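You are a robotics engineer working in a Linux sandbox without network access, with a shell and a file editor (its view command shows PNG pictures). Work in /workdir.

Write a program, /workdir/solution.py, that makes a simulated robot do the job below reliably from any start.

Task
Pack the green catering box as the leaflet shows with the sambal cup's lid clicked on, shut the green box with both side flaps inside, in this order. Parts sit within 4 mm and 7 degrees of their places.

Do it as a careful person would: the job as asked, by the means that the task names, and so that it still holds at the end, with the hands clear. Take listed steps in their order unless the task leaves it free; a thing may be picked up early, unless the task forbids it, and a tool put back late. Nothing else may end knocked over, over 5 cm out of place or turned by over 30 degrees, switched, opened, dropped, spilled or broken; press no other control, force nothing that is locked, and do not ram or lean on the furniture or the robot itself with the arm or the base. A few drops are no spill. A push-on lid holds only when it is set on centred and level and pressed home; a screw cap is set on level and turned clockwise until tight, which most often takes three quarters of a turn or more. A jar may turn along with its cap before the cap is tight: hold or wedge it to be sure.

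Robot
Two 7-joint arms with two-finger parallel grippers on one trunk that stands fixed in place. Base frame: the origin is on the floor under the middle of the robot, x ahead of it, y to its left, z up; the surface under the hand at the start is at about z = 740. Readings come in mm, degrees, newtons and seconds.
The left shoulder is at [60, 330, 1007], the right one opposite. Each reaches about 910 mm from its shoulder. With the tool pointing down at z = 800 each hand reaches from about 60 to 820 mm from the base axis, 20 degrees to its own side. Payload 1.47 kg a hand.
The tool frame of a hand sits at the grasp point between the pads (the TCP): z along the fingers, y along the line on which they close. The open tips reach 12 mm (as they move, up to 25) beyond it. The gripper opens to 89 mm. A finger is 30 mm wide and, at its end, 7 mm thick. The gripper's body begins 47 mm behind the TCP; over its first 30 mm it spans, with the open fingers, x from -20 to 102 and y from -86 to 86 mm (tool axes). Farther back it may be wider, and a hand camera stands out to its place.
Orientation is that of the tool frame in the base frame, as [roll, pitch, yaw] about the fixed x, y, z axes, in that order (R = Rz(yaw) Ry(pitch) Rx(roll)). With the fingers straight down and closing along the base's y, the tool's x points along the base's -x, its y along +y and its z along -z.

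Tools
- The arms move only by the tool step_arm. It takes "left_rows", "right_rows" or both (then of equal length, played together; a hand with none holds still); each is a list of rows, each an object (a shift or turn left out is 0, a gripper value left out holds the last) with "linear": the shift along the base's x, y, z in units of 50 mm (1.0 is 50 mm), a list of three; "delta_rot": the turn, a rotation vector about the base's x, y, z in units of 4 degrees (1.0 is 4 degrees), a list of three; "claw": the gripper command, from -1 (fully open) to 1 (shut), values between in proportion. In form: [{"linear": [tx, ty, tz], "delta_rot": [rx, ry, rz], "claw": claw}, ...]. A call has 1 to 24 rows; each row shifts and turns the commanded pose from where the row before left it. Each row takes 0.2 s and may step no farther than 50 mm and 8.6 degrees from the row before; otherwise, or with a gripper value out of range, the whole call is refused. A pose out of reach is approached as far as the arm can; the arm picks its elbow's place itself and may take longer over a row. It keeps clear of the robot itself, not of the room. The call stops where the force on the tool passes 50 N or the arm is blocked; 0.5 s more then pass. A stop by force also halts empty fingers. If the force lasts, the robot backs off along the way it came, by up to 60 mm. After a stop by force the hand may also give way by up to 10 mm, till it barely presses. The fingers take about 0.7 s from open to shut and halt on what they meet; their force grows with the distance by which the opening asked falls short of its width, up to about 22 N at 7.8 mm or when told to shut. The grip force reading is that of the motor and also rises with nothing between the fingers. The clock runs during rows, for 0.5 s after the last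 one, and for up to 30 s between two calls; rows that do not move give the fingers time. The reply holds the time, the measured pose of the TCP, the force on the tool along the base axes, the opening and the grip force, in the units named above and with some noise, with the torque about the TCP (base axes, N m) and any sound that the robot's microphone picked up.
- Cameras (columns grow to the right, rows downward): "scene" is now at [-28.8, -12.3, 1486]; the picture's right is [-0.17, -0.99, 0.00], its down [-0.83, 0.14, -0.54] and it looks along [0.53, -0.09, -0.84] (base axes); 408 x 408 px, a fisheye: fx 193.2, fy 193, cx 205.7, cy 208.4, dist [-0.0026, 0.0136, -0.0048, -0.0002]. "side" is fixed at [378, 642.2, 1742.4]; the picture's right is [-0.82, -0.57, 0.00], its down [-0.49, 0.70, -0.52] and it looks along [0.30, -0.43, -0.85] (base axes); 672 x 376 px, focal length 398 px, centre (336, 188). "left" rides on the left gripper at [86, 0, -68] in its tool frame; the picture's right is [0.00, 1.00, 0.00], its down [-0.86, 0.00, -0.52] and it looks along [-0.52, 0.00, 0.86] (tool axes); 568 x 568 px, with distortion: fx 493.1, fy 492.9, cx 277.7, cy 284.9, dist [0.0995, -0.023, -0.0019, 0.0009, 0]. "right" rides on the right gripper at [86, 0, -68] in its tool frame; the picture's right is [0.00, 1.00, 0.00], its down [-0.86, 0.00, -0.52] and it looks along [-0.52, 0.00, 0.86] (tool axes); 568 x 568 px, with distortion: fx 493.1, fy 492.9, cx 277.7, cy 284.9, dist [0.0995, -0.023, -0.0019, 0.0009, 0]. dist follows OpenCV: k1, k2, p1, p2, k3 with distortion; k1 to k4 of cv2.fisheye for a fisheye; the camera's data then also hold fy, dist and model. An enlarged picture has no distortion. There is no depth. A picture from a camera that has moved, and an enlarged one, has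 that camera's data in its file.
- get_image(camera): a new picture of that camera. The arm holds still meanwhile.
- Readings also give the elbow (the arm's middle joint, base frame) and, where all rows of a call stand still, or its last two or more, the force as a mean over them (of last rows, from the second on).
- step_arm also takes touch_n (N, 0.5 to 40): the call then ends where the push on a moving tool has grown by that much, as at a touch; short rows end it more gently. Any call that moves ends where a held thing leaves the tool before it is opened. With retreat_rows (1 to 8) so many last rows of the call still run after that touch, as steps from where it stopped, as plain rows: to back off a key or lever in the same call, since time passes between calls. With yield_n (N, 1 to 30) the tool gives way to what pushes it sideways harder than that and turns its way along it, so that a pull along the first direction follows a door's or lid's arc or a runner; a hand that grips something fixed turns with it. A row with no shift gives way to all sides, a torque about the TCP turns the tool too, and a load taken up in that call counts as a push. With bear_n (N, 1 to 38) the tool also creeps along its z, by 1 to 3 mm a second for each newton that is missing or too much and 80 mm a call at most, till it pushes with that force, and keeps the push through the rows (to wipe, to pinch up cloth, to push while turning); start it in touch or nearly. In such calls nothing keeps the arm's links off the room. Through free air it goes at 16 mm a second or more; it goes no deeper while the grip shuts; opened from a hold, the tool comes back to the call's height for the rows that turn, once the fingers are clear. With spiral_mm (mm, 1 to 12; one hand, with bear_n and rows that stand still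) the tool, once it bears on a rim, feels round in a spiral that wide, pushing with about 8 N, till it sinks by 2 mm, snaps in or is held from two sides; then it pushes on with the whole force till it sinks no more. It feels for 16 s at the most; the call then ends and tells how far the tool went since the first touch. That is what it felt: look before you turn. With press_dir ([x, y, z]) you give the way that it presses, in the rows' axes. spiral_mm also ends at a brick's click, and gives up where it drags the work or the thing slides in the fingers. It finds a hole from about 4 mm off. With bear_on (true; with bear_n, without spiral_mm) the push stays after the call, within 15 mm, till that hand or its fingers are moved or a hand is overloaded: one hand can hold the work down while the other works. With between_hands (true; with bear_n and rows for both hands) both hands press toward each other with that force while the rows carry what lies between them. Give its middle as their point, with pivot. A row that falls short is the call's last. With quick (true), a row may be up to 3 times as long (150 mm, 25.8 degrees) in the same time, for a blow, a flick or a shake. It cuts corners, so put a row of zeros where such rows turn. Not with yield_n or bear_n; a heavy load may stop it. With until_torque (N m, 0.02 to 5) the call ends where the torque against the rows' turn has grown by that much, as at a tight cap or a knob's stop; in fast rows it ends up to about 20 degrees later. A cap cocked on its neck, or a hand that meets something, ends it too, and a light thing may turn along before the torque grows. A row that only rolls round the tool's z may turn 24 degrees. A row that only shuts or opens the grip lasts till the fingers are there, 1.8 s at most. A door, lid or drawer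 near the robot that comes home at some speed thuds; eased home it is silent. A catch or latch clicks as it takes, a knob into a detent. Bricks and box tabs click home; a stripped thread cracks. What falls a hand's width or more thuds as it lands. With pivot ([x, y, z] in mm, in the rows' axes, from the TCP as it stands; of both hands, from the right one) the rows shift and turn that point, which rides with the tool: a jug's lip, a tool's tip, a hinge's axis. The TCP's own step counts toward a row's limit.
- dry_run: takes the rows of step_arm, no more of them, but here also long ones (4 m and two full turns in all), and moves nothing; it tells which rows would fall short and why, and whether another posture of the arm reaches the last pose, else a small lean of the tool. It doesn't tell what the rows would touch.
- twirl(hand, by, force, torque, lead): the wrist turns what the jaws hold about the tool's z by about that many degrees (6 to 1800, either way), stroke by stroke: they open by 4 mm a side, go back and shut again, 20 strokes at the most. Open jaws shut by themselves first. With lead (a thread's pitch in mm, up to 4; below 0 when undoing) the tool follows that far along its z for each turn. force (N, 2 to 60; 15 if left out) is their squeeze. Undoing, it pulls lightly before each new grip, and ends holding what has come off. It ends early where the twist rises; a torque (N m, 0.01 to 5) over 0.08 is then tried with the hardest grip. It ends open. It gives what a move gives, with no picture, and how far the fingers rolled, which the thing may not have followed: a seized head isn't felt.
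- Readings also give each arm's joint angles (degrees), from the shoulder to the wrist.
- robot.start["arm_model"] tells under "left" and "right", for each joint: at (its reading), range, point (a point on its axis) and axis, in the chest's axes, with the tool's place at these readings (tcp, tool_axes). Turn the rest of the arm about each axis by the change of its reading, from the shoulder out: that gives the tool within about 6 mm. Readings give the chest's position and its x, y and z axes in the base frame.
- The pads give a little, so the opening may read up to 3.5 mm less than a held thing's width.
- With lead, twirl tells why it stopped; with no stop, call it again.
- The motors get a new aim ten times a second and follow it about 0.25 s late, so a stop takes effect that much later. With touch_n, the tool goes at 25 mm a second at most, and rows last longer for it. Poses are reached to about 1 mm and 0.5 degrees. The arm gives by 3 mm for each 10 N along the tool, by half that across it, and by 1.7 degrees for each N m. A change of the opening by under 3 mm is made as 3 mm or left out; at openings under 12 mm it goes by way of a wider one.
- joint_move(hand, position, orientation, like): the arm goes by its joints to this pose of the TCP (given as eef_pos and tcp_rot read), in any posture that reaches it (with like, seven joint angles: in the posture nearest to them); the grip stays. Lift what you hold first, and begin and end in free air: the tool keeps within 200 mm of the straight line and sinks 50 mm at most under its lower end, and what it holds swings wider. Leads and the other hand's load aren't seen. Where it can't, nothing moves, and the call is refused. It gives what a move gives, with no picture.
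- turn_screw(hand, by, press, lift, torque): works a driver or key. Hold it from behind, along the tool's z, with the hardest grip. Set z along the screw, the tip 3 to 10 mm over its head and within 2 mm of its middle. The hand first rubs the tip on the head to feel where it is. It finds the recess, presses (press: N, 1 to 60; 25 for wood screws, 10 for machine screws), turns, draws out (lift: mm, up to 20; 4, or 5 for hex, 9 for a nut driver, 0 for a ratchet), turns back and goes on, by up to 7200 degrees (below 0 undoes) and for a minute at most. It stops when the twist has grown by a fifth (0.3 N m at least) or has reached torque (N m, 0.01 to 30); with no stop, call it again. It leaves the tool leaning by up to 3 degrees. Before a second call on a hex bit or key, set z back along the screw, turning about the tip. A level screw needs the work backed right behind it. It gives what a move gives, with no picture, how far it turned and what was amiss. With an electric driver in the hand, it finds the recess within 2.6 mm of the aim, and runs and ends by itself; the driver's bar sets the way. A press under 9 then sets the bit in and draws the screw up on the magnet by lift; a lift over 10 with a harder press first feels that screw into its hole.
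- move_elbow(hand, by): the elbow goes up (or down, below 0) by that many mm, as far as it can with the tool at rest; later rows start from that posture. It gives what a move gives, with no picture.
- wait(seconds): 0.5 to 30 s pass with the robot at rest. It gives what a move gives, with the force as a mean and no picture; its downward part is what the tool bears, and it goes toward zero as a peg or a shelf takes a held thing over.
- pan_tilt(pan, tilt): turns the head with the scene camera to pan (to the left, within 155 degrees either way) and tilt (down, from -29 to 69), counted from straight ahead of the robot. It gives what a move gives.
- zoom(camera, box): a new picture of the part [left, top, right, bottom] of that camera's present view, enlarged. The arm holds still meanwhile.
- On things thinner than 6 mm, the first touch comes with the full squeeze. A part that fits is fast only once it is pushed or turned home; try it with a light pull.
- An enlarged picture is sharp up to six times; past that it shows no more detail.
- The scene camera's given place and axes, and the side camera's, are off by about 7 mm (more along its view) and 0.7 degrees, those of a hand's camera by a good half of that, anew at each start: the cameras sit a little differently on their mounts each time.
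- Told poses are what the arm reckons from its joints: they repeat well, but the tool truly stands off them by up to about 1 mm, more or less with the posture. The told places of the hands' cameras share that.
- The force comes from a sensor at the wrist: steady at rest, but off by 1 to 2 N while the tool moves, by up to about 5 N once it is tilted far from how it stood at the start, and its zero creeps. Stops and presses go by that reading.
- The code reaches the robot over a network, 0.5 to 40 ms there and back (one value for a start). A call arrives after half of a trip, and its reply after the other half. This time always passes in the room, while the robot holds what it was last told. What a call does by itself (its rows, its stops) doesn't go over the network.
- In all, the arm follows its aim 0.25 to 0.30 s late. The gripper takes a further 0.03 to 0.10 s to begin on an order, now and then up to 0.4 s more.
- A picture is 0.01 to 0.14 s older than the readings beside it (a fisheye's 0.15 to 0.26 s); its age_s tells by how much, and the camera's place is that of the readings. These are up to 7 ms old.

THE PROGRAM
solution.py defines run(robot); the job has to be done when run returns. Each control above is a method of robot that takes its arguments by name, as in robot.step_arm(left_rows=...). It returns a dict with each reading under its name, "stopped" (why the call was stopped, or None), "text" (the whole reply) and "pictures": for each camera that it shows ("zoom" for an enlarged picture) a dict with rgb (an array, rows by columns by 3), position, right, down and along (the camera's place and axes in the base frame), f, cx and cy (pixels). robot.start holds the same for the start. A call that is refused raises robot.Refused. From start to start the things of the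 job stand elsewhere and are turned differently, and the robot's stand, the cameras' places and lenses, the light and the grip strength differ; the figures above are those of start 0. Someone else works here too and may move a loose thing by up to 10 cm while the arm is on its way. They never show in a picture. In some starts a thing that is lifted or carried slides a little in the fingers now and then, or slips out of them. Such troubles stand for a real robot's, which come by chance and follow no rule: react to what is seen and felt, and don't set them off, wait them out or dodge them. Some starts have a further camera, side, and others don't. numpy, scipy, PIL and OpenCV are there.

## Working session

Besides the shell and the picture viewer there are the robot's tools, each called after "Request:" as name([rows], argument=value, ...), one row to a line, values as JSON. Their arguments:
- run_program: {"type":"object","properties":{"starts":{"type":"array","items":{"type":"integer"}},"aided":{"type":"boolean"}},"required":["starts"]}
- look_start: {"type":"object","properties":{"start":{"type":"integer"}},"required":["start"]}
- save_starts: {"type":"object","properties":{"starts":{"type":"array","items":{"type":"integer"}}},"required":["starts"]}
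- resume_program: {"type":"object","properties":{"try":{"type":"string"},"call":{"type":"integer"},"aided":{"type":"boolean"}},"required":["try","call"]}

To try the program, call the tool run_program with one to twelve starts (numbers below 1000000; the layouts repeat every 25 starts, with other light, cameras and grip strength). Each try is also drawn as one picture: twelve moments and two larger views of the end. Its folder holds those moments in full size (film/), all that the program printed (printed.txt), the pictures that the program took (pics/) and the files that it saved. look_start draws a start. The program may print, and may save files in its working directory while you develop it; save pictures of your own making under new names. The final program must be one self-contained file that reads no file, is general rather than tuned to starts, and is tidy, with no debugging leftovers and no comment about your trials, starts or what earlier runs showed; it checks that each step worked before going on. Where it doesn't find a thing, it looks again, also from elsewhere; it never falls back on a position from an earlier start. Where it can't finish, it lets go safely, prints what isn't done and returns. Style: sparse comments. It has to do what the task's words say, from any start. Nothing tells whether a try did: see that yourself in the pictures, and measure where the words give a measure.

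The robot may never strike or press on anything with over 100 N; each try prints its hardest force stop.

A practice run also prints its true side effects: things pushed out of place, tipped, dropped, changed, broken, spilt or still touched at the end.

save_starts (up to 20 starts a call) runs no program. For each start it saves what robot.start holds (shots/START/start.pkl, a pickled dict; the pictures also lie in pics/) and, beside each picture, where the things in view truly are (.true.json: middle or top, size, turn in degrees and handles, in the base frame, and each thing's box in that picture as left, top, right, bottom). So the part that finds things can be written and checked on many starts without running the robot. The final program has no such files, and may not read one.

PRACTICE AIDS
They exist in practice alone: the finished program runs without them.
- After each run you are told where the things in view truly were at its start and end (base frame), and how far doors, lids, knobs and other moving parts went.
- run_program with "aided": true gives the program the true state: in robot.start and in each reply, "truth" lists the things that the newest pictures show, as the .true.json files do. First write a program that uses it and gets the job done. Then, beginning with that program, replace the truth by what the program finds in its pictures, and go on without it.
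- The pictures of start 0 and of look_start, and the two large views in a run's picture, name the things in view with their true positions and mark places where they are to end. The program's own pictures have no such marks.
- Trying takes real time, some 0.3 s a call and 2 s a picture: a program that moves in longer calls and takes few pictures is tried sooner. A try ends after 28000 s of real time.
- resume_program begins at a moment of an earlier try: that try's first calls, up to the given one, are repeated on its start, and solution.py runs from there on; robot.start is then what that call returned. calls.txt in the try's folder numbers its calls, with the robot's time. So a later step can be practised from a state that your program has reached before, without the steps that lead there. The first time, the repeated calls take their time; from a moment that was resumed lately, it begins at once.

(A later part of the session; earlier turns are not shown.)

```bash
cd /workdir; cat src/f_plan.py
```

```text
# ---------------------------------------------------------------- planning

SPARE = 4.0
UP = np.array([0, 0, 1.0])


def raised(pose, height):
    return shift(z=height) @ pose


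def hover(pose, grasp, out=UP):
    """Where the tool carries a thing just before setting it down at pose."""
    return shift(*out * max(TABLE + HOVER - pose[2, 3], 25) / out[2]) @ pose @ grasp


def route(arm, start, goal, body, obstacles, box=None, margin=10.0, spare=0.0):
    """Stops on a low, free way for the blocks that ride on the tool: straight, or round an end of the box."""
    def gap(pose):
        return clearance(carried(pose, body), obstacles, margin)

    def free(pose):
        return gap(pose) >= min(margin, first + 0.1 * apart(pose, start), last + 0.1 * apart(pose, goal))

    def passable(a, b):
        poses = arm.path([a, b], 20, 8)[:0:-1]
        return all(free(poses[k]) for k in np.argsort(np.arange(len(poses)) % 5, kind='stable')) and arm.solve(poses, spare)[1].all()

    first, last, detours, known = gap(start) - 2, max(gap(goal), 0) - 2, [], {}
    if box is not None:
        sideways = [*apply(inv(box), [start[:3, 3], goal[:3, 3]])[:, 1], -30, 190]
        detours = [apply(box, [(x, y, 0) for y in ys])[:, :2] for x in (-320, -250, -190, 190, 250, 320)
                   for count in (1, 2) for ys in itertools.permutations(sideways, count)]
    ways = [(0, None, np.zeros((0, 2)), ())]
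    low, high = sorted((start[2, 3], goal[2, 3]))
    for height in {high, *(TABLE + h for h in (135, 180, 240, 300) if TABLE + h > low)}:
        climb = 8 * (high - low + abs(height - high))
        ways.append((climb + apart(start, goal), height, np.zeros((0, 2)), ()))
        for points, shares in itertools.product(detours, ((0.4, 0.8), (0, 1), (0, 0), (1, 1))):
            length = norm(np.diff([start[:2, 3], *points, goal[:2, 3]], axis=0)).sum()
            ways.append((climb + length + 40 * len(points), height, points, shares[:len(points)]))
    for _, height, points, shares in sorted(ways, key=lambda way: way[0]):
        stops = [goal]
        if height:
            up, over = (raised(pose, height - pose[2, 3]) for pose in (start, goal))
            between = arm.glide(up, over, (0, *shares, 1))
            between[1:-1, :2, 3] = points
            stops = [q for p, q in zip([start, *between], [*between, goal]) if np.abs(p - q).max() > 0.01] or stops
        legs = {np.round(leg, 2).tobytes(): leg for leg in zip([start] + stops, stops)}
        for key in reversed(legs) if all(known.get(key, True) for key in legs) else ():
            known[key] = known.get(key) or passable(*legs[key])
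            if not known[key]:
                break
        if all(map(known.get, legs)):
            return stops
    return None


def can_swing(arm, goal, obstacles, margin=25.0):
    """Whether the empty hand stays in free air if the joints turn straight to their angles at goal."""
    poses, points, _ = arm.forward(np.linspace(arm.read('joint angles'), arm.solve(goal)[0][0], 25))
    room, way = arm.off_wall(poses, points), poses[:, :3, 3]
    direct = norm(way - np.linspace(way[0], way[-1], len(way))).max() < 170 and way[:, 2].min() > way[[0, -1], 2].min() - 35
    return direct and room.min() >= min(room[0], 0) - 1 and all(
        clearance(carried(pose, hand_blocks(arm.width)), obstacles, margin) >= margin for pose in poses[::-1])


def room_for_hand(pose, width, obstacles, out=UP):
    """The least gap that the hand leaves on its way down to pose."""
    return min(clearance(carried(shift(*out * h / out[2]) @ pose, hand_blocks(width)), obstacles, 10) for h in (0, 20, 45, HOVER))


def shunned(scene, poses):
    """A cost for the tool's poses that have been tried in vain."""
    return sum(40 * ((norm((poses - pose)[..., :3, 3]) < 12) & (norm((poses - pose)[..., :3, 1:3]).sum(-1) < 0.3))
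               for pose in scene.failed)


def strain(arm, poses):
    """How awkward it is for an arm to come down to each pose; infinite where it cannot."""
    flat = poses.reshape(-1, 4, 4)
    joints, free = arm.solve(np.vstack([flat, raised(flat, HOVER)]), SPARE)
    cost = np.maximum(np.abs(joints[:, 6]) - 60, 0) / 6 + np.maximum(55 - joints[:, 3], 0)
    cost += np.maximum(30 - joints[:, 5], 0) + np.maximum(-arm.side * np.tile(flat[:, 1, 3], 2), 0) / 10
    return np.where(free, cost, np.inf).reshape(2, *poses.shape[:-2]).max(0)


Transfer = collections.namedtuple('Transfer', 'cost arm turn grasp grip out')


def transfers(arms, scene, name, goal, leeway=0.0, enough=4):
    """Ways to take a thing to goal in one go, the best first.

    The tool takes it at scene.at[name] @ turn @ grasp and leaves it at goal @ drop @ grasp."""
    grip, (poses, dislike) = GRIP[name], grasps(name)
    picks, places = scene.at[name] @ alike(name)[:, None] @ poses, goal @ grip.drop @ poses
    here = there = scene.obstacles(name)
    opening = grip.release + 3 if scene.inside(name) else grip.approach
    if name == 'box':
        here, there = here + carried(scene.at[name], lid_blocks(scene)), there + carried(goal, lid_blocks(scene))
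    if name not in FOODS:
        here = here + scene.dishes
    options = []
    for arm in arms:
        other = carried(arm.other.rest, hand_blocks(OPEN))
        cost = dislike + strain(arm, places)
        for k in np.nonzero(np.isfinite(cost))[0]:
            gap = room_for_hand(places[k], grip.release, there + other)
            cost[k] += np.inf if gap < -2 - leeway else 5 * max(3 - gap, 0)
        useful = np.nonzero(np.isfinite(cost))[0]
        if len(useful):
            total = cost[useful] + strain(arm, picks[:, useful]) + shunned(scene, picks[:, useful])
            options += [(total[t, k], arm, t, useful[k], other) for t, k in zip(*np.nonzero(np.isfinite(total)))]
    found = []
    for cost, arm, t, k, other in sorted(options, key=lambda option: option[0]):
        if sum(way.cost <= cost for way in found) >= enough:
            break
        gap = room_for_hand(picks[t, k], opening, here + other)
        if gap > -leeway:
            found.append(Transfer(cost + 4 * max(8 - gap, 0), arm, alike(name)[t], poses[k], grip._replace(approach=opening), UP))
    return sorted(found, key=lambda way: way.cost)


def can_pick(arms, scene, name):
    """Whether a thing can be gripped in one of the usual ways."""
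    picks, obstacles = (scene.at[name] @ alike(name)[:, None] @ grasps(name)[0]).reshape(-1, 4, 4), scene.obstacles(name)
    opening = GRIP[name].release + 3 if scene.inside(name) else GRIP[name].approach
    reached = np.isfinite([strain(arm, picks) for arm in arms]).any(0)
    return any(room_for_hand(pick, opening, obstacles + scene.dishes * (name not in FOODS)) > 0 for pick in picks[reached])


def carrying_route(scene, name, way, goal):
    body = hand_blocks(way.grip.width) + carried(inv(way.grasp), scene.shape(name))
    obstacles = scene.obstacles(name) + carried(way.arm.other.rest, hand_blocks(OPEN))
    start = hover(scene.at[name], way.turn @ way.grasp, way.out)
    return route(way.arm, start, hover(goal, way.grasp), body, obstacles, scene.at['box'], spare=SPARE / 2)


def best_transfer(arms, scene, name, goal, leeway=0.0):
    """The best transfer for which there is a free way, if any; one that keeps low is preferred."""
    found = []
    for way in transfers(arms, scene, name, goal, leeway)[:6]:
        if found and way.cost > min(found)[0]:
            break
        stops = carrying_route(scene, name, way, goal)
        if stops:
            found.append((way.cost + max(stop[2, 3] for stop in stops) - hover(goal, way.grasp)[2, 3], len(found), way))
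    return min(found)[2] if found else None


def odd_grasps(name, pose):
    """Ways to grip a thing across any of its sides, however it lies: (dislike, the tool's pose, grip)."""
    points, usual = np.vstack(FORMS[name]), grasps(name)[0][0, :3, 1]
    centre = apply(pose, (-20, 0, 14.3)) if name == 'drumstick' else middle(name, pose)
    height = centre[2] - apply(pose, points)[:, 2].min()
    sides = [(rz if name in ROUND else rx)(angle)[:3, 1] for angle in range(0, 180, 15)]
    if name not in (*ROUND, 'drumstick'):
        sides = np.eye(3)
    for side, sign in itertools.product(sides, (1, -1)):
        across, wider = sign * pose[:3, :3] @ side, np.ptp(points @ side) - np.ptp(points @ usual)
        grip = Grip(*np.minimum(np.array(GRIP[name][:4]) + wider, OPEN), np.eye(4))
        roll = np.degrees(np.arcsin(np.clip(across[2], -1, 1)))
        if grip.width < 78 and abs(roll) < 40:
            for lean, depth in itertools.product((-38, -30, -20, 0, 20, 32, 44, 53, 62), {min(height - 2, d) for d in (2, 7, 14)}):
                tool = pinch(centre, bearing(across) - 90, lean, grip.width, depth, roll)
                yield abs(lean) / 3 + abs(roll) + 2 * (min(height - 2, 10) - min(depth, 10)), tool, grip


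@functools.cache
def attitudes():
    ways = np.array(list(itertools.product(range(-58, 65, 2), range(-35, 36, 5))))
    return np.array([rx(roll) @ downward(0, lean) for lean, roll in ways]), np.abs(ways) @ (0.3, 1)


def footing(name, grasp, grip, rest):
    """The cost of letting a thing go so that it comes to lie as rest says, and its pose then, above the origin."""
    (turns, dislike), unit_block = attitudes(), corners((-1, 1), (-1, 1), (-1, 1))
    hand = np.vstack([apply(pose, unit_block * half) for width in (grip.width, grip.release) for pose, half in hand_blocks(width)])
    ups, thing = turns[:, 2, :3], apply(inv(grasp), np.vstack(FORMS[name]))
    tilt = np.degrees(np.arccos(np.clip(ups @ (grasp if name in ROUND else rest @ grasp)[2, :3], -1, 1)))
    tilt = np.abs(tilt - tilt_of(rest) * (name in ROUND)) / (STEADY[name] if tilt_of(rest) < 1 else 8)
    fall = np.maximum((thing @ ups.T).min(0) - (hand @ ups.T).min(0) + 3, 0)
    cost = np.where((tilt < 1) & (fall < (30 if name == 'cap' else 9)), 60 * tilt ** 2 + 1.5 * fall + dislike, np.inf)
    pose = turns[cost.argmin()] @ inv(grasp)
    return cost.min(), laid(name, shift(*-middle(name, pose)) @ pose, TABLE + fall[cost.argmin()])


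def odd_transfers(arms, scene, name, rest):
    """Ways to take up a thing that lies awkwardly, the best first, each with the pose for letting it go."""
    pose, found = scene.at[name], []
    ways = [(dislike, tool, grip, *footing(name, inv(pose) @ tool, grip, rest)) for dislike, tool, grip in odd_grasps(name, pose)]
    ways = [(dislike + cost, tool, grip, release) for dislike, tool, grip, cost, release in ways if np.isfinite(cost)]
    for arm in arms if ways else ():
        tools = np.array([way[1] for way in ways])
        obstacles = scene.obstacles(name) + carried(arm.other.rest, hand_blocks(OPEN))
        for (cost, tool, grip, release), more in zip(ways, strain(arm, tools) + shunned(scene, tools)):
            for out, opening in itertools.product((UP, -tool[:3, 2]), (grip.approach, grip.release + 4)) if np.isfinite(more) else ():
                gap = room_for_hand(tool, opening, obstacles, out)
                if gap > 0.5 and arm.solve(hover(pose, inv(pose) @ tool, out), SPARE)[1][0]:
                    more += 3 * (8 - min(gap, 8)) + grip.approach - opening + 30 * (room_for_hand(tool, opening, scene.dishes, out) < 0)
                    found.append((Transfer(cost + more, arm, np.eye(4), inv(pose) @ tool, grip._replace(approach=opening), out), release))
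                    break
    return sorted(found, key=lambda pair: pair[0].cost)


def landings(scene, name, way, release):
    """Free places at which the tool can let go of a thing, the best first."""
    obstacles = scene.obstacles(name) + scene.dishes + carried(way.arm.other.rest, hand_blocks(OPEN))
    places = [spot[:2, 3] for spot in side_spots(scene, name) if abs(yaw_of(spot)) < 1]
    poses = np.array([shift(*place) @ rz(yaw) @ release for place in places for yaw in range(0, 360, 30)])
    costs = strain(way.arm, poses @ way.grasp) + np.arange(len(poses)) // 12 * 2
    for k in np.argsort(costs)[:60]:
        if np.isfinite(costs[k]) and room_for_hand(poses[k] @ way.grasp, way.grip.approach, obstacles) > 1:
            yield poses[k]


def rescue_plan(arms, scene, name, detour=True):
    """A transfer and a spot by which a thing gets upright onto the free table, or else lies better for that."""
    sides = [rest for lying in LYING.get(name, []) if tilt_of(lying) < 100 for rest in (lying, inv(lying))]
    for rest in [np.eye(4)] + sides * detour:
        for way, release in odd_transfers(arms, scene, name, rest)[:6]:
            for spot in itertools.islice(landings(scene, name, way, release), 6):
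                if carrying_route(scene, name, way, spot) and (
                        tilt_of(rest) < 1 or rescue_plan(arms, scene.after(name, laid(name, spot, TABLE)), name, False)):
                    return way, spot
    return None


def finger_rest(arms, scene, name):
    """The best arm, and its pose, for laying the shut fingers on top of a thing in the box."""
    base = shift(*scene.at[name][:2, 3], scene.target(name)[2, 3]) @ rz(yaw_of(scene.at['liner']))
    top = (-17, 0, 30) if name == 'drumstick' else (0, 0, SIZE[name][2] - 0.5)
    ways = [(heading, roll) for heading in (0, 180) for roll in (0, 10 if heading == 0 else -10)]
    poses = np.array([base @ pinch(top, heading, 0, 0, roll=roll) for heading, roll in ways])
    others = scene.obstacles(name)
    cost = [2 * abs(roll) + 10 * max(3 - room_for_hand(pose, 0, others), 0) for pose, (_, roll) in zip(poses, ways)]
    costs = np.array([cost + strain(arm, poses) for arm in arms])
    best, k = np.unravel_index(costs.argmin(), costs.shape)
    return (arms[best], poses[k]) if costs.min() < 100 else None


def lid_blocks(scene):
    return [scene.shape('box')[k] for k in (1, 4, 5, 8, 9)]


def can_shut(arms, box):
    stages = [(LID_AT_REST, 0, 3.5, 70), (LID_AT_REST, 0), (LID_AT_REST, FOLDED, 3.5, 20), (85, FOLDED), (85, FOLDED, 14, 85)]
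    return all(arm.solve([box @ fork(-arm.side, *stage) for stage in stages], SPARE)[1].all()
               and arm.solve(box @ fork(-arm.side, HALF_SHUT, FOLDED, 14, 80))[0][0, 3] < 167 for arm in arms)


def box_room(pose):
    return [block((-108, 108), (-72, 72), (0, 57), pose), block((-150, 150), (72, 110), (0, 195), pose)]


def box_spots(arms, scene):
    """Poses for the box in which both arms can shut it, the best first, each with the things that are in its way."""
    loose = {name: carried(scene.at[name], solid(name)) for name in ('liner', 'cup', 'cap') if not scene.inside(name)}
    others, spots = scene.blocks('box', *loose, *scene.contents()) + scene.dishes, []
    grid = itertools.product(range(370, 540, 32), range(-140, 141, 35), range(-120, -59, 15))
    for pose in [scene.at['box']] + [shift(x, y, TABLE) @ rz(yaw) for x, y, yaw in grid]:
        x, y, turn = pose[0, 3], pose[1, 3], abs(wrap(yaw_of(pose) + 90))
        gaps = {name: clearance(box_room(pose), blocks, 55) for name, blocks in loose.items()}
        in_way = [name for name in gaps if gaps[name] < 15]
        gap = min([clearance(box_room(pose), others, 55)] + [gaps[name] for name in gaps if name not in in_way])
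        if gap > 8 and turn < 35:
            cost = turn + 0.3 * abs(y) + 0.2 * abs(x - 450) + max(400 - x, 0) - gap + 80 * len(in_way)
            spots.append((cost - 25 * (pose is scene.at['box']), pose, in_way))
    return (spot[1:] for spot in sorted(spots, key=lambda spot: spot[0]) if can_shut(arms, spot[1]))


def side_spots(scene, name, reserved=()):
    """Free places on the table to set a thing down and take it anew, the nearest first."""
    others, spots = scene.blocks(name) + scene.dishes + list(reserved), []
    for x, y, yaw in itertools.product(range(360, 730, 60), range(-420, 421, 60), range(0, 360, 45)):
        pose = shift(x, y, TABLE) @ rz(yaw)
        gap = clearance(carried(pose, solid(name)[:1]), others, 60)
        if gap > 25:
            spots.append((norm(pose[:2, 3] - scene.at[name][:2, 3]) - 4 * gap + abs(wrap(yaw - yaw_of(scene.at[name]))), pose))
    return [pose for _, pose in sorted(spots, key=lambda spot: spot[0])]


def hard_things(arms, scene, box):
    """How many things could not go straight into the box, if it stood at that pose."""
    future, count = scene.after('box', box), 0
    for name in ORDER:
        goal = future.target(name)
        count += not transfers(arms, future, name, goal, enough=1)
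        future.at[name] = goal
    return count
```

```bash
cd /workdir; sed -n 1,370p src/g_job.py
```

```text
# ---------------------------------------------------------------- the job

SEEN = 0.5
HOLLOW_SEEN = 0.09
TRIES = 8
PATIENCE = 4500
SLIPPED = 'left the tool'


class Job:
    def __init__(self, robot):
        self.rig, self.scene = Rig(robot), Scene()
        self.arms, self.eyes = self.rig.arms, Eyes(self.rig, self.scene)
        self.overview, self.lost = [], []

    # ------------------------------------------------------------ getting about

    def obstacles(self, arm):
        return self.scene.obstacles() + carried(arm.other.pose, hand_blocks(OPEN) + arm.other.burden)

    def follow(self, paths, **options):
        """Plays the arms' paths. Where a load is said to have slipped but is still there, it goes on."""
        while True:
            stopped = self.rig.play({arm: np.array([arm.pose, *poses]) for arm, poses in paths.items()}, **options)
            if not stopped or SLIPPED not in stopped:
                return stopped
            for arm in paths:
                self.check_load(arm)
            row = np.argmin(sum(np.array([apart(pose, arm.pose) + 4 * norm(turn_between(pose, arm.pose)) for pose in poses])
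                                for arm, poses in paths.items()))
            paths = {arm: poses[row:] for arm, poses in paths.items()}

    def step(self, arm, *stops, step=40.0, **options):
        self.unhindered(self.follow({arm: arm.path([arm.pose, *stops], step)[1:]}, **options))

    def unhindered(self, stopped):
        if stopped:
            raise Trouble(stopped)

    def settle(self, arm, goal):
        for _ in range(3):
            if apart(arm.pose, goal) > 0.3:
                self.step(arm, goal)

    def swing(self, arm, goal):
        self.unhindered(arm.swing(goal, arm.solve(goal)[0][0]))

    def straighten(self, arm):
        """Turns the elbow back upright, in steps so small that the tool stays where it is."""
        pose, joints = arm.pose, arm.read('joint angles')[None]
        for swivel in np.linspace(joints[0, 2], 0, int(abs(joints[0, 2]) + 17) // 13)[1:]:
            joints[0, 2] = swivel
            joints = arm.converge(joints, pose[None], 10)[0]
            if arm.swing(pose, joints[0]):
                self.check_load(arm)

    def lead(self, arm, *stops):
        """Goes through the stops in straight lines, with the elbow kept up."""
        poses = arm.path([arm.pose, *stops], 28 if arm.load else 40)[1:]
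        while len(poses):
            self.straighten(arm)
            rows = arm.steady_rows(poses)
            self.unhindered(self.follow({arm: poses[:rows]}))
            poses = poses[rows:]
        self.straighten(arm)

    def travel(self, arm, *goals, alone=True):
        """Goes to the first of the goals that can be reached: with a load low and level, without one by the joints."""
        if alone:
            self.park(arm.other)
        obstacles, body = self.obstacles(arm), hand_blocks(arm.width) + arm.burden
        for (margin, spare), goal in itertools.product(((10, 0), (4, -4)), np.array(goals)[arm.solve(goals)[1]][:4]):
            if not arm.load and can_swing(arm, goal, obstacles):
                return self.swing(arm, goal)
            stops = route(arm, arm.pose, goal, body, obstacles, self.scene.at.get('box', shift(450)) if arm.load else None, margin, spare)
            if stops and arm.load:
                return self.lead(arm, *stops)
            while stops:
                k = next((k for k in reversed(range(len(stops))) if can_swing(arm, stops[k], obstacles)), None)
                self.lead(arm, stops[0]) if k is None else self.swing(arm, stops[k])
                stops = stops[(k or 0) + 1:]
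            if stops is not None:
                return None
        if arm.load or not alone or apart(arm.pose, arm.rest) < 20:
            if arm.pose[2, 3] > TABLE + 330 or not arm.solve(raised(arm.pose, 40), -25)[1][0]:
                raise Trouble(f'the {arm.name} hand has no free way')
            self.step(arm, raised(arm.pose, 40), step=20, touch_n=5)
            return self.travel(arm, *goals, alone=alone)
        self.park(arm)
        return self.travel(arm, *goals)

    def park(self, arm):
        if apart(arm.pose, arm.rest) > 20:
            self.travel(arm, arm.rest, alone=False)

    def back_off(self, arm):
        height = TABLE + HOVER + 45 - arm.pose[2, 3]
        if height > 5:
            self.step(arm, raised(arm.pose, height), step=20)

    def creep(self, arm, depth, idle, done, steps=25):
        """Goes down by depth a step, or up, without dragging sideways, until done(force) holds."""
        start = arm.pose
        for _ in range(steps):
            force = arm.force - idle
            if done(force[2]):
                return True
            self.step(arm, shift(*0.1 * force[:2], arm.pose[2, 3] - start[2, 3] - depth) @ start)
        return False

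    # ------------------------------------------------------------ looking

    def middle(self, name):
        return middle(name, self.scene.at[name])

    def look(self, arm, point, distance=300, slant=0, turn=0, screens=()):
        """A picture of a point from about that side, past the screens if that can be done."""
        tries = itertools.product((0, 50, 110), (0, 8, -8, 16, 26), (0, 25, -25, 50, -50, 80, -80))
        poses = np.array([viewpoint(point, distance + d, arm.azimuth(point) + turn + t, slant + s)
                          for d, s, t in sorted(tries, key=lambda k: k[0] / 4 + 2 * abs(k[1]) + abs(k[2]) / 3)])
        obstacles = self.scene.obstacles()
        poses = [pose for pose in poses[arm.solve(poses, SPARE)[1]] if clearance(carried(pose, hand_blocks(OPEN)), obstacles, 40) > 30]
        if not poses:
            raise Trouble(f'the {arm.name} camera cannot get there')
        self.travel(arm, *sorted(poses, key=lambda pose: hidden(screens, np.array([point]), (pose @ MOUNT)[:3, 3])[0]))
        if arm.width < OPEN - 5:
            arm.grip(OPEN)
        return self.eyes.snap(arm)

    def survey(self):
        left, right = self.arms
        views = self.overview = []
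        stations = [(arm, viewpoint([x, arm.side * y, TABLE], 500, 0, slant))
                    for x, y, slant in ((420, 250, 0), (590, 280, 12), (690, 280, 3)) for arm in self.arms]
        for arm, pose in stations + [(left, viewpoint([450, 0, TABLE], 500, -30)), (right, viewpoint([720, 0, TABLE], 480, 25, 5))]:
            if len(views) >= len(stations):
                self.swing(arm.other, arm.other.rest)
            self.swing(arm, pose)
            views.append(self.eyes.snap(arm))
        self.eyes.balance(views)
        self.eyes.calibrate(views[:4], {})
        for _ in range(2):
            for name in THINGS:
                if name not in self.scene.at:
                    self.accept(name, self.eyes.search(name, views)[0], 0.6)
            self.eyes.calibrate(views[:4], {name: views for name in self.scene.at if name != 'rice'})
        for name in THINGS:
            if name not in self.scene.at:
                self.hunt(name, np.array([560, 0, TABLE]))
        self.scene.dishes = [block((-72, 72), (-72, 72), (-4, 8), self.scene.at[name]) for name in FOODS]
        self.rig.wall = min(NEAREST_WALL, *(pose[1, 3] - 110 for pose in self.scene.at.values()))

    def free_arm(self, point):
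        """The empty hand that is best placed to look at a point."""
        return min(self.arms, key=lambda arm: 1e4 * bool(arm.load) - arm.side * point[1] + 0.15 * norm(arm.pose[:3, 3] - point))

    def hunt(self, name, around):
        """Looks for a thing from ever more places, beginning at around."""
        spots = [np.array([x, y, TABLE]) for x in (400, 570, 740) for y in range(-450, 451, 180)]
        spots.sort(key=lambda spot: norm(spot - around))
        views, allowed, best = [], np.ones(GRID.shape[:2], bool), NO_FIT
        screens = carried(self.scene.at['box'], self.scene.shape('box')) if name != 'box' and 'box' in self.scene.at else []
        for spot, slant in [(around, 25), (around, 0)] + list(zip(spots, itertools.cycle((0, 25)))):
            with contextlib.suppress(Trouble):
                views.append(self.look(self.free_arm(spot), [*spot[:2], TABLE + 15], 420, slant, 0, screens))
            if len(views) < 2:
                continue
            fit = self.eyes.search(name, views, [np.eye(4)] + LYING.get(name, []) * (name == 'cup'), allowed=allowed)[0]
            if name != 'box' and fit.agreement > 0.2:
                allowed &= norm(GRID - middle(name, fit.pose)[:2]) > 25
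                fit = self.examine(name, middle(name, fit.pose), screens)
            best = max(best, fit, key=lambda fit: fit.agreement)
            if self.accept(name, best, 0.65 - 0.01 * len(views)):
                self.scene.hinges = best.hinges if name == 'box' else self.scene.hinges
                return
        raise Trouble(f'the {name} was not found')

    def examine(self, name, point, screens):
        """Looks closely, from several sides, at what may be the thing."""
        arm, views = self.free_arm(point), []
        for slant, turn in ((35, -80), (38, 0), (35, 80), (0, 0)):
            with contextlib.suppress(Trouble):
                views.append(self.look(arm, point, 240 + SIZE[name][0] / 2, slant, turn, screens))
        fit = self.eyes.locate(name, views, point)
        if name == 'cap' and fit.agreement > SEEN and max(self.eyes.hollow_up(views, fit.pose), default=0) > HOLLOW_SEEN:
            return fit._replace(pose=fit.pose @ shift(z=10) @ ry(180))
        return fit

    def accept(self, name, fit, enough=SEEN):
        if fit.agreement > enough:
            self.scene.move(name, fit.pose)
            self.lost = [other for other in self.lost if other != name]
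        return fit.agreement > enough

    def update(self, name, views, spread=UPRIGHT, enough=SEEN):
        """Corrects the belief about a thing; False if the views do not show it there."""
        return self.accept(name, self.eyes.fit(name, views, self.scene.at[name], spread), enough)

    def miss(self, name, complaint='is not where it was'):
        self.lost.append(name)
        return Trouble(f'the {name} {complaint}')

    def register(self, view):
        """Brings the box and all that is in it into line with a near view."""
        return self.accept('box', self.eyes.fit('box', [view], self.scene.at['box'], NEARBY, riders=self.scene.contents()), 0.35)

    def look_into_box(self):
        point = self.middle('box') - (20, 0, 0)
        arm = min(self.arms, key=lambda arm: 1e4 * bool(arm.load) + norm(arm.pose[:3, 3] - point))
        return [self.look(arm, point, 280, slant, turn * arm.side) for slant, turn in ((20, -25), (0, 30))]

    def inspect(self):
        """Takes stock of the box and of what is in it."""
        views, at = self.look_into_box(), self.scene.at
        if not self.update('box', views):
            raise self.miss('box')
        for view in views:
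            view.tool = at['box'] @ inv(self.eyes.fit('box', [view], at['box'], NEARBY).pose) @ view.tool
        contents = self.scene.contents()
        for name in contents:
            if name == 'liner' and len(contents) > 1:
                self.update(name, views, NEARBY, 0.3)
            elif not (name == 'cup' and self.scene.capped or self.update(name, views)):
                self.lost.append(name)

    def look_round_box(self):
        """Finds how the box stands and how far its lid and flaps are turned."""
        scene, first = self.scene, self.free_arm(self.middle('box'))
        views = [self.look(arm, self.middle('box'), 380, 0, turn) for arm in (first, first.other) for turn in (-70, 0, 70)]
        best = self.eyes.fit('box', views, scene.at['box'])
        for hinge, angles in enumerate([(0, HALF_SHUT, LID_AT_REST, 120), (0, SPRUNG, FOLDED), (0, SPRUNG, FOLDED)]):
            for angle in angles:
                if abs(angle - best.hinges[hinge]) > 8 and (best.agreement < 0.7 or hinge and scene.hinges[hinge] > 20):
                    hinges = np.where(np.arange(3) == hinge, angle, best.hinges)
                    best = max(best, self.eyes.fit('box', views, scene.at['box'], hinges=hinges), key=lambda fit: fit.agreement)
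        if not self.accept('box', best):
            raise self.miss('box')
        scene.hinges = best.hinges
        return views

    # ------------------------------------------------------------ handling

    def check_load(self, arm, view=None):
        """Makes sure that what a hand should hold is still in it."""
        if not arm.load:
            return
        name, pose = arm.load.name, arm.pose @ arm.load.pose
        if name in FOODS:
            view = view or self.eyes.snap(arm)
            held = self.eyes.fit(name, [view], view.tool @ arm.load.pose, BETWEEN_PADS, axes=view.tool).agreement > 0.25
        else:
            held = arm.width > (arm.load.way.grip.width + 2 * arm.load.way.grip.squeeze) / 3
        if not held:
            arm.load = None
            self.scene.fallen.add(name)
            self.scene.move(name, raised(level(pose), TABLE - pose[2, 3]))
            if self.scene.inside(name) and apart(self.scene.at[name], self.scene.target(name)) < 35:
                self.scene.move(name, self.scene.target(name))
            raise self.miss(name, 'slipped out of the fingers')

    def close_on(self, arm, name, grip):
        """Shuts the fingers on a thing, on food no harder than it needs; False if it is not between them."""
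        thicker = name == 'tofu' and name in self.scene.fallen  # it may lie with its thicker side across
        for more in (2.2, 0, -1.3, -2.6)[1 - thicker:] if name in FOODS else (0,):
            if name == 'tofu' or more:  # from afar the fingers would overshoot
                arm.grip(grip.release + 2)
            arm.grip(grip.squeeze + more)
            self.rig.call('wait', seconds=0.5)
            if arm.read('finger_force') > 2:
                break
        if name in FOODS:
            return abs(arm.width - grip.width) < 3.5 and arm.read('finger_force') > 0.5
        return (grip.width + 2 * grip.squeeze) / 3 < arm.width < grip.width + 3

    def take(self, name, way):
        """Grips a thing where it lies."""
        arm, hold, at = way.arm, way.turn @ way.grasp, self.scene.at
        inside, before = self.scene.inside(name), at[name]

        def see(views):
            if inside:
                self.register(views[0])
            if not self.update(name, views, enough=0.35 if name in self.scene.fallen else SEEN) or apart(before, at[name]) > 10:
                raise self.miss(name)

        views = []
        if not inside:
            views.append(self.look(arm, self.middle(name), 400 if name == 'box' else 300, 25 if tilt_of(at[name] @ hold) < 165 else 0,
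                                   0, self.scene.blocks(name)))
            see(views)
        arm.grip(way.grip.approach)
        self.scene.failed.append(at[name] @ hold)
        self.travel(arm, hover(at[name], hold, way.out))
        see([self.eyes.snap(arm)] + (views if name == 'box' or tilt_of(at[name] @ hold) < 140 else []))
        goal = at[name] @ hold
        self.step(arm, shift(*45 * way.out) @ goal)
        try:
            self.step(arm, goal, step=10, touch_n=5)
            self.settle(arm, goal)
            view = self.eyes.snap(arm)
            if name not in ('box', 'liner') and self.eyes.fit(name, [view], at[name], NEARBY).agreement < 0.25:
                raise self.miss(name)
            if not self.close_on(arm, name, way.grip):
                arm.grip(way.grip.approach)
                raise self.miss(name, 'is not between the fingers')
        except Trouble:
            self.lost.append(name)
            self.step(arm, hover(at[name], hold, way.out), step=20)
            raise
        self.scene.failed.pop()
        origin = at.pop(name) @ way.turn
        arm.load = Load(name, inv(arm.pose) @ origin, self.scene.shape(name), origin, way)

    def box_stands(self, watcher):
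        """Whether the resting hand sees the box where it is believed to be."""
        view = self.eyes.snap(watcher)
        fit = self.eyes.fit('box', [view], self.scene.at['box'])
        return fit.agreement > SEEN and apart(fit.pose, self.scene.at['box']) < 8

    def aim(self, arm, spot):
        """The tool's pose for letting go of the load: in its place, or else at a spot on the table."""
        name = arm.load.name
        return (self.scene.target(name) @ GRIP[name].drop if spot is None else raised(spot, 1)) @ inv(arm.load.pose)

    def sight(self, arm, spot, anew=True):
        """Looks at the load in the fingers, and past it at its place."""
        view, name, pose = self.eyes.snap(arm), arm.load.name, arm.load.pose
        self.check_load(arm, view)
        if name == 'cap' or name in FOODS:
            fit = self.eyes.fit(name, [view], view.tool @ pose, BETWEEN_PADS if name == 'cap' else ALONG_PADS, axes=view.tool)
            if fit.agreement > SEEN:
                arm.load = arm.load._replace(pose=inv(view.tool) @ fit.pose)
        if spot is None and anew and (name == 'liner' or not self.register(view)) and not self.box_stands(arm.other):
            raise self.miss('box')
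        return view

    def bring(self, arm, spot):
        """Lifts the load and carries it to just above its goal."""
        name, grasp = arm.load.name, inv(arm.load.pose)
        if arm.pose[2, 3] < hover(arm.load.origin, grasp)[2, 3]:
            self.step(arm, hover(arm.pose @ arm.load.pose, grasp, arm.load.way.out), step=20)
        self.check_load(arm)
        above = hover(self.aim(arm, spot) @ arm.load.pose, grasp)
        capping = name == 'cap' and spot is None and not self.scene.clicked
        aside = [shift(*(-d * unit(above[:3, 0] * (1, 1, 0)))) @ above for d in (40, 25)]
        self.travel(arm, *(aside if capping and tilt_of(above) < 165 else []), above)
        view = self.sight(arm, spot)
        if capping and not self.update('cup', [view], NEARBY, 0.4):
            raise self.miss('cup')
        low = raised(self.aim(arm, spot), 20)
        self.step(arm, hover(low @ arm.load.pose, inv(arm.load.pose)), low, step=20)
        if name != 'liner' and spot is None:
            self.sight(arm, spot, not capping)
        self.settle(arm, raised(self.aim(arm, spot), 20))

    def put(self, arm, spot=None):
        """Sets the load down in its place, or else at a spot on the table, and lets go."""
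        name, grip, goal = arm.load.name, arm.load.way.grip, self.aim(arm, spot)
        if name == 'cap' and spot is None and not self.scene.clicked:
            self.click(arm, goal)
        else:
            stopped = self.follow({arm: arm.path([arm.pose, goal], 10)[1:]}, touch_n=5)
            if arm.pose[2, 3] - goal[2, 3] > (8 if spot is None else 20):
                self.unhindered(stopped)
        self.scene.move(name, self.scene.target(name) if spot is None else spot)
        arm.grip(grip.release if spot is None else max(grip.approach, min(grip.release + 10, OPEN)))
        arm.load = None
        self.step(arm, arm.pose @ shift(z=-12), raised(arm.pose @ shift(z=-12), HOVER - 12), step=20)
```

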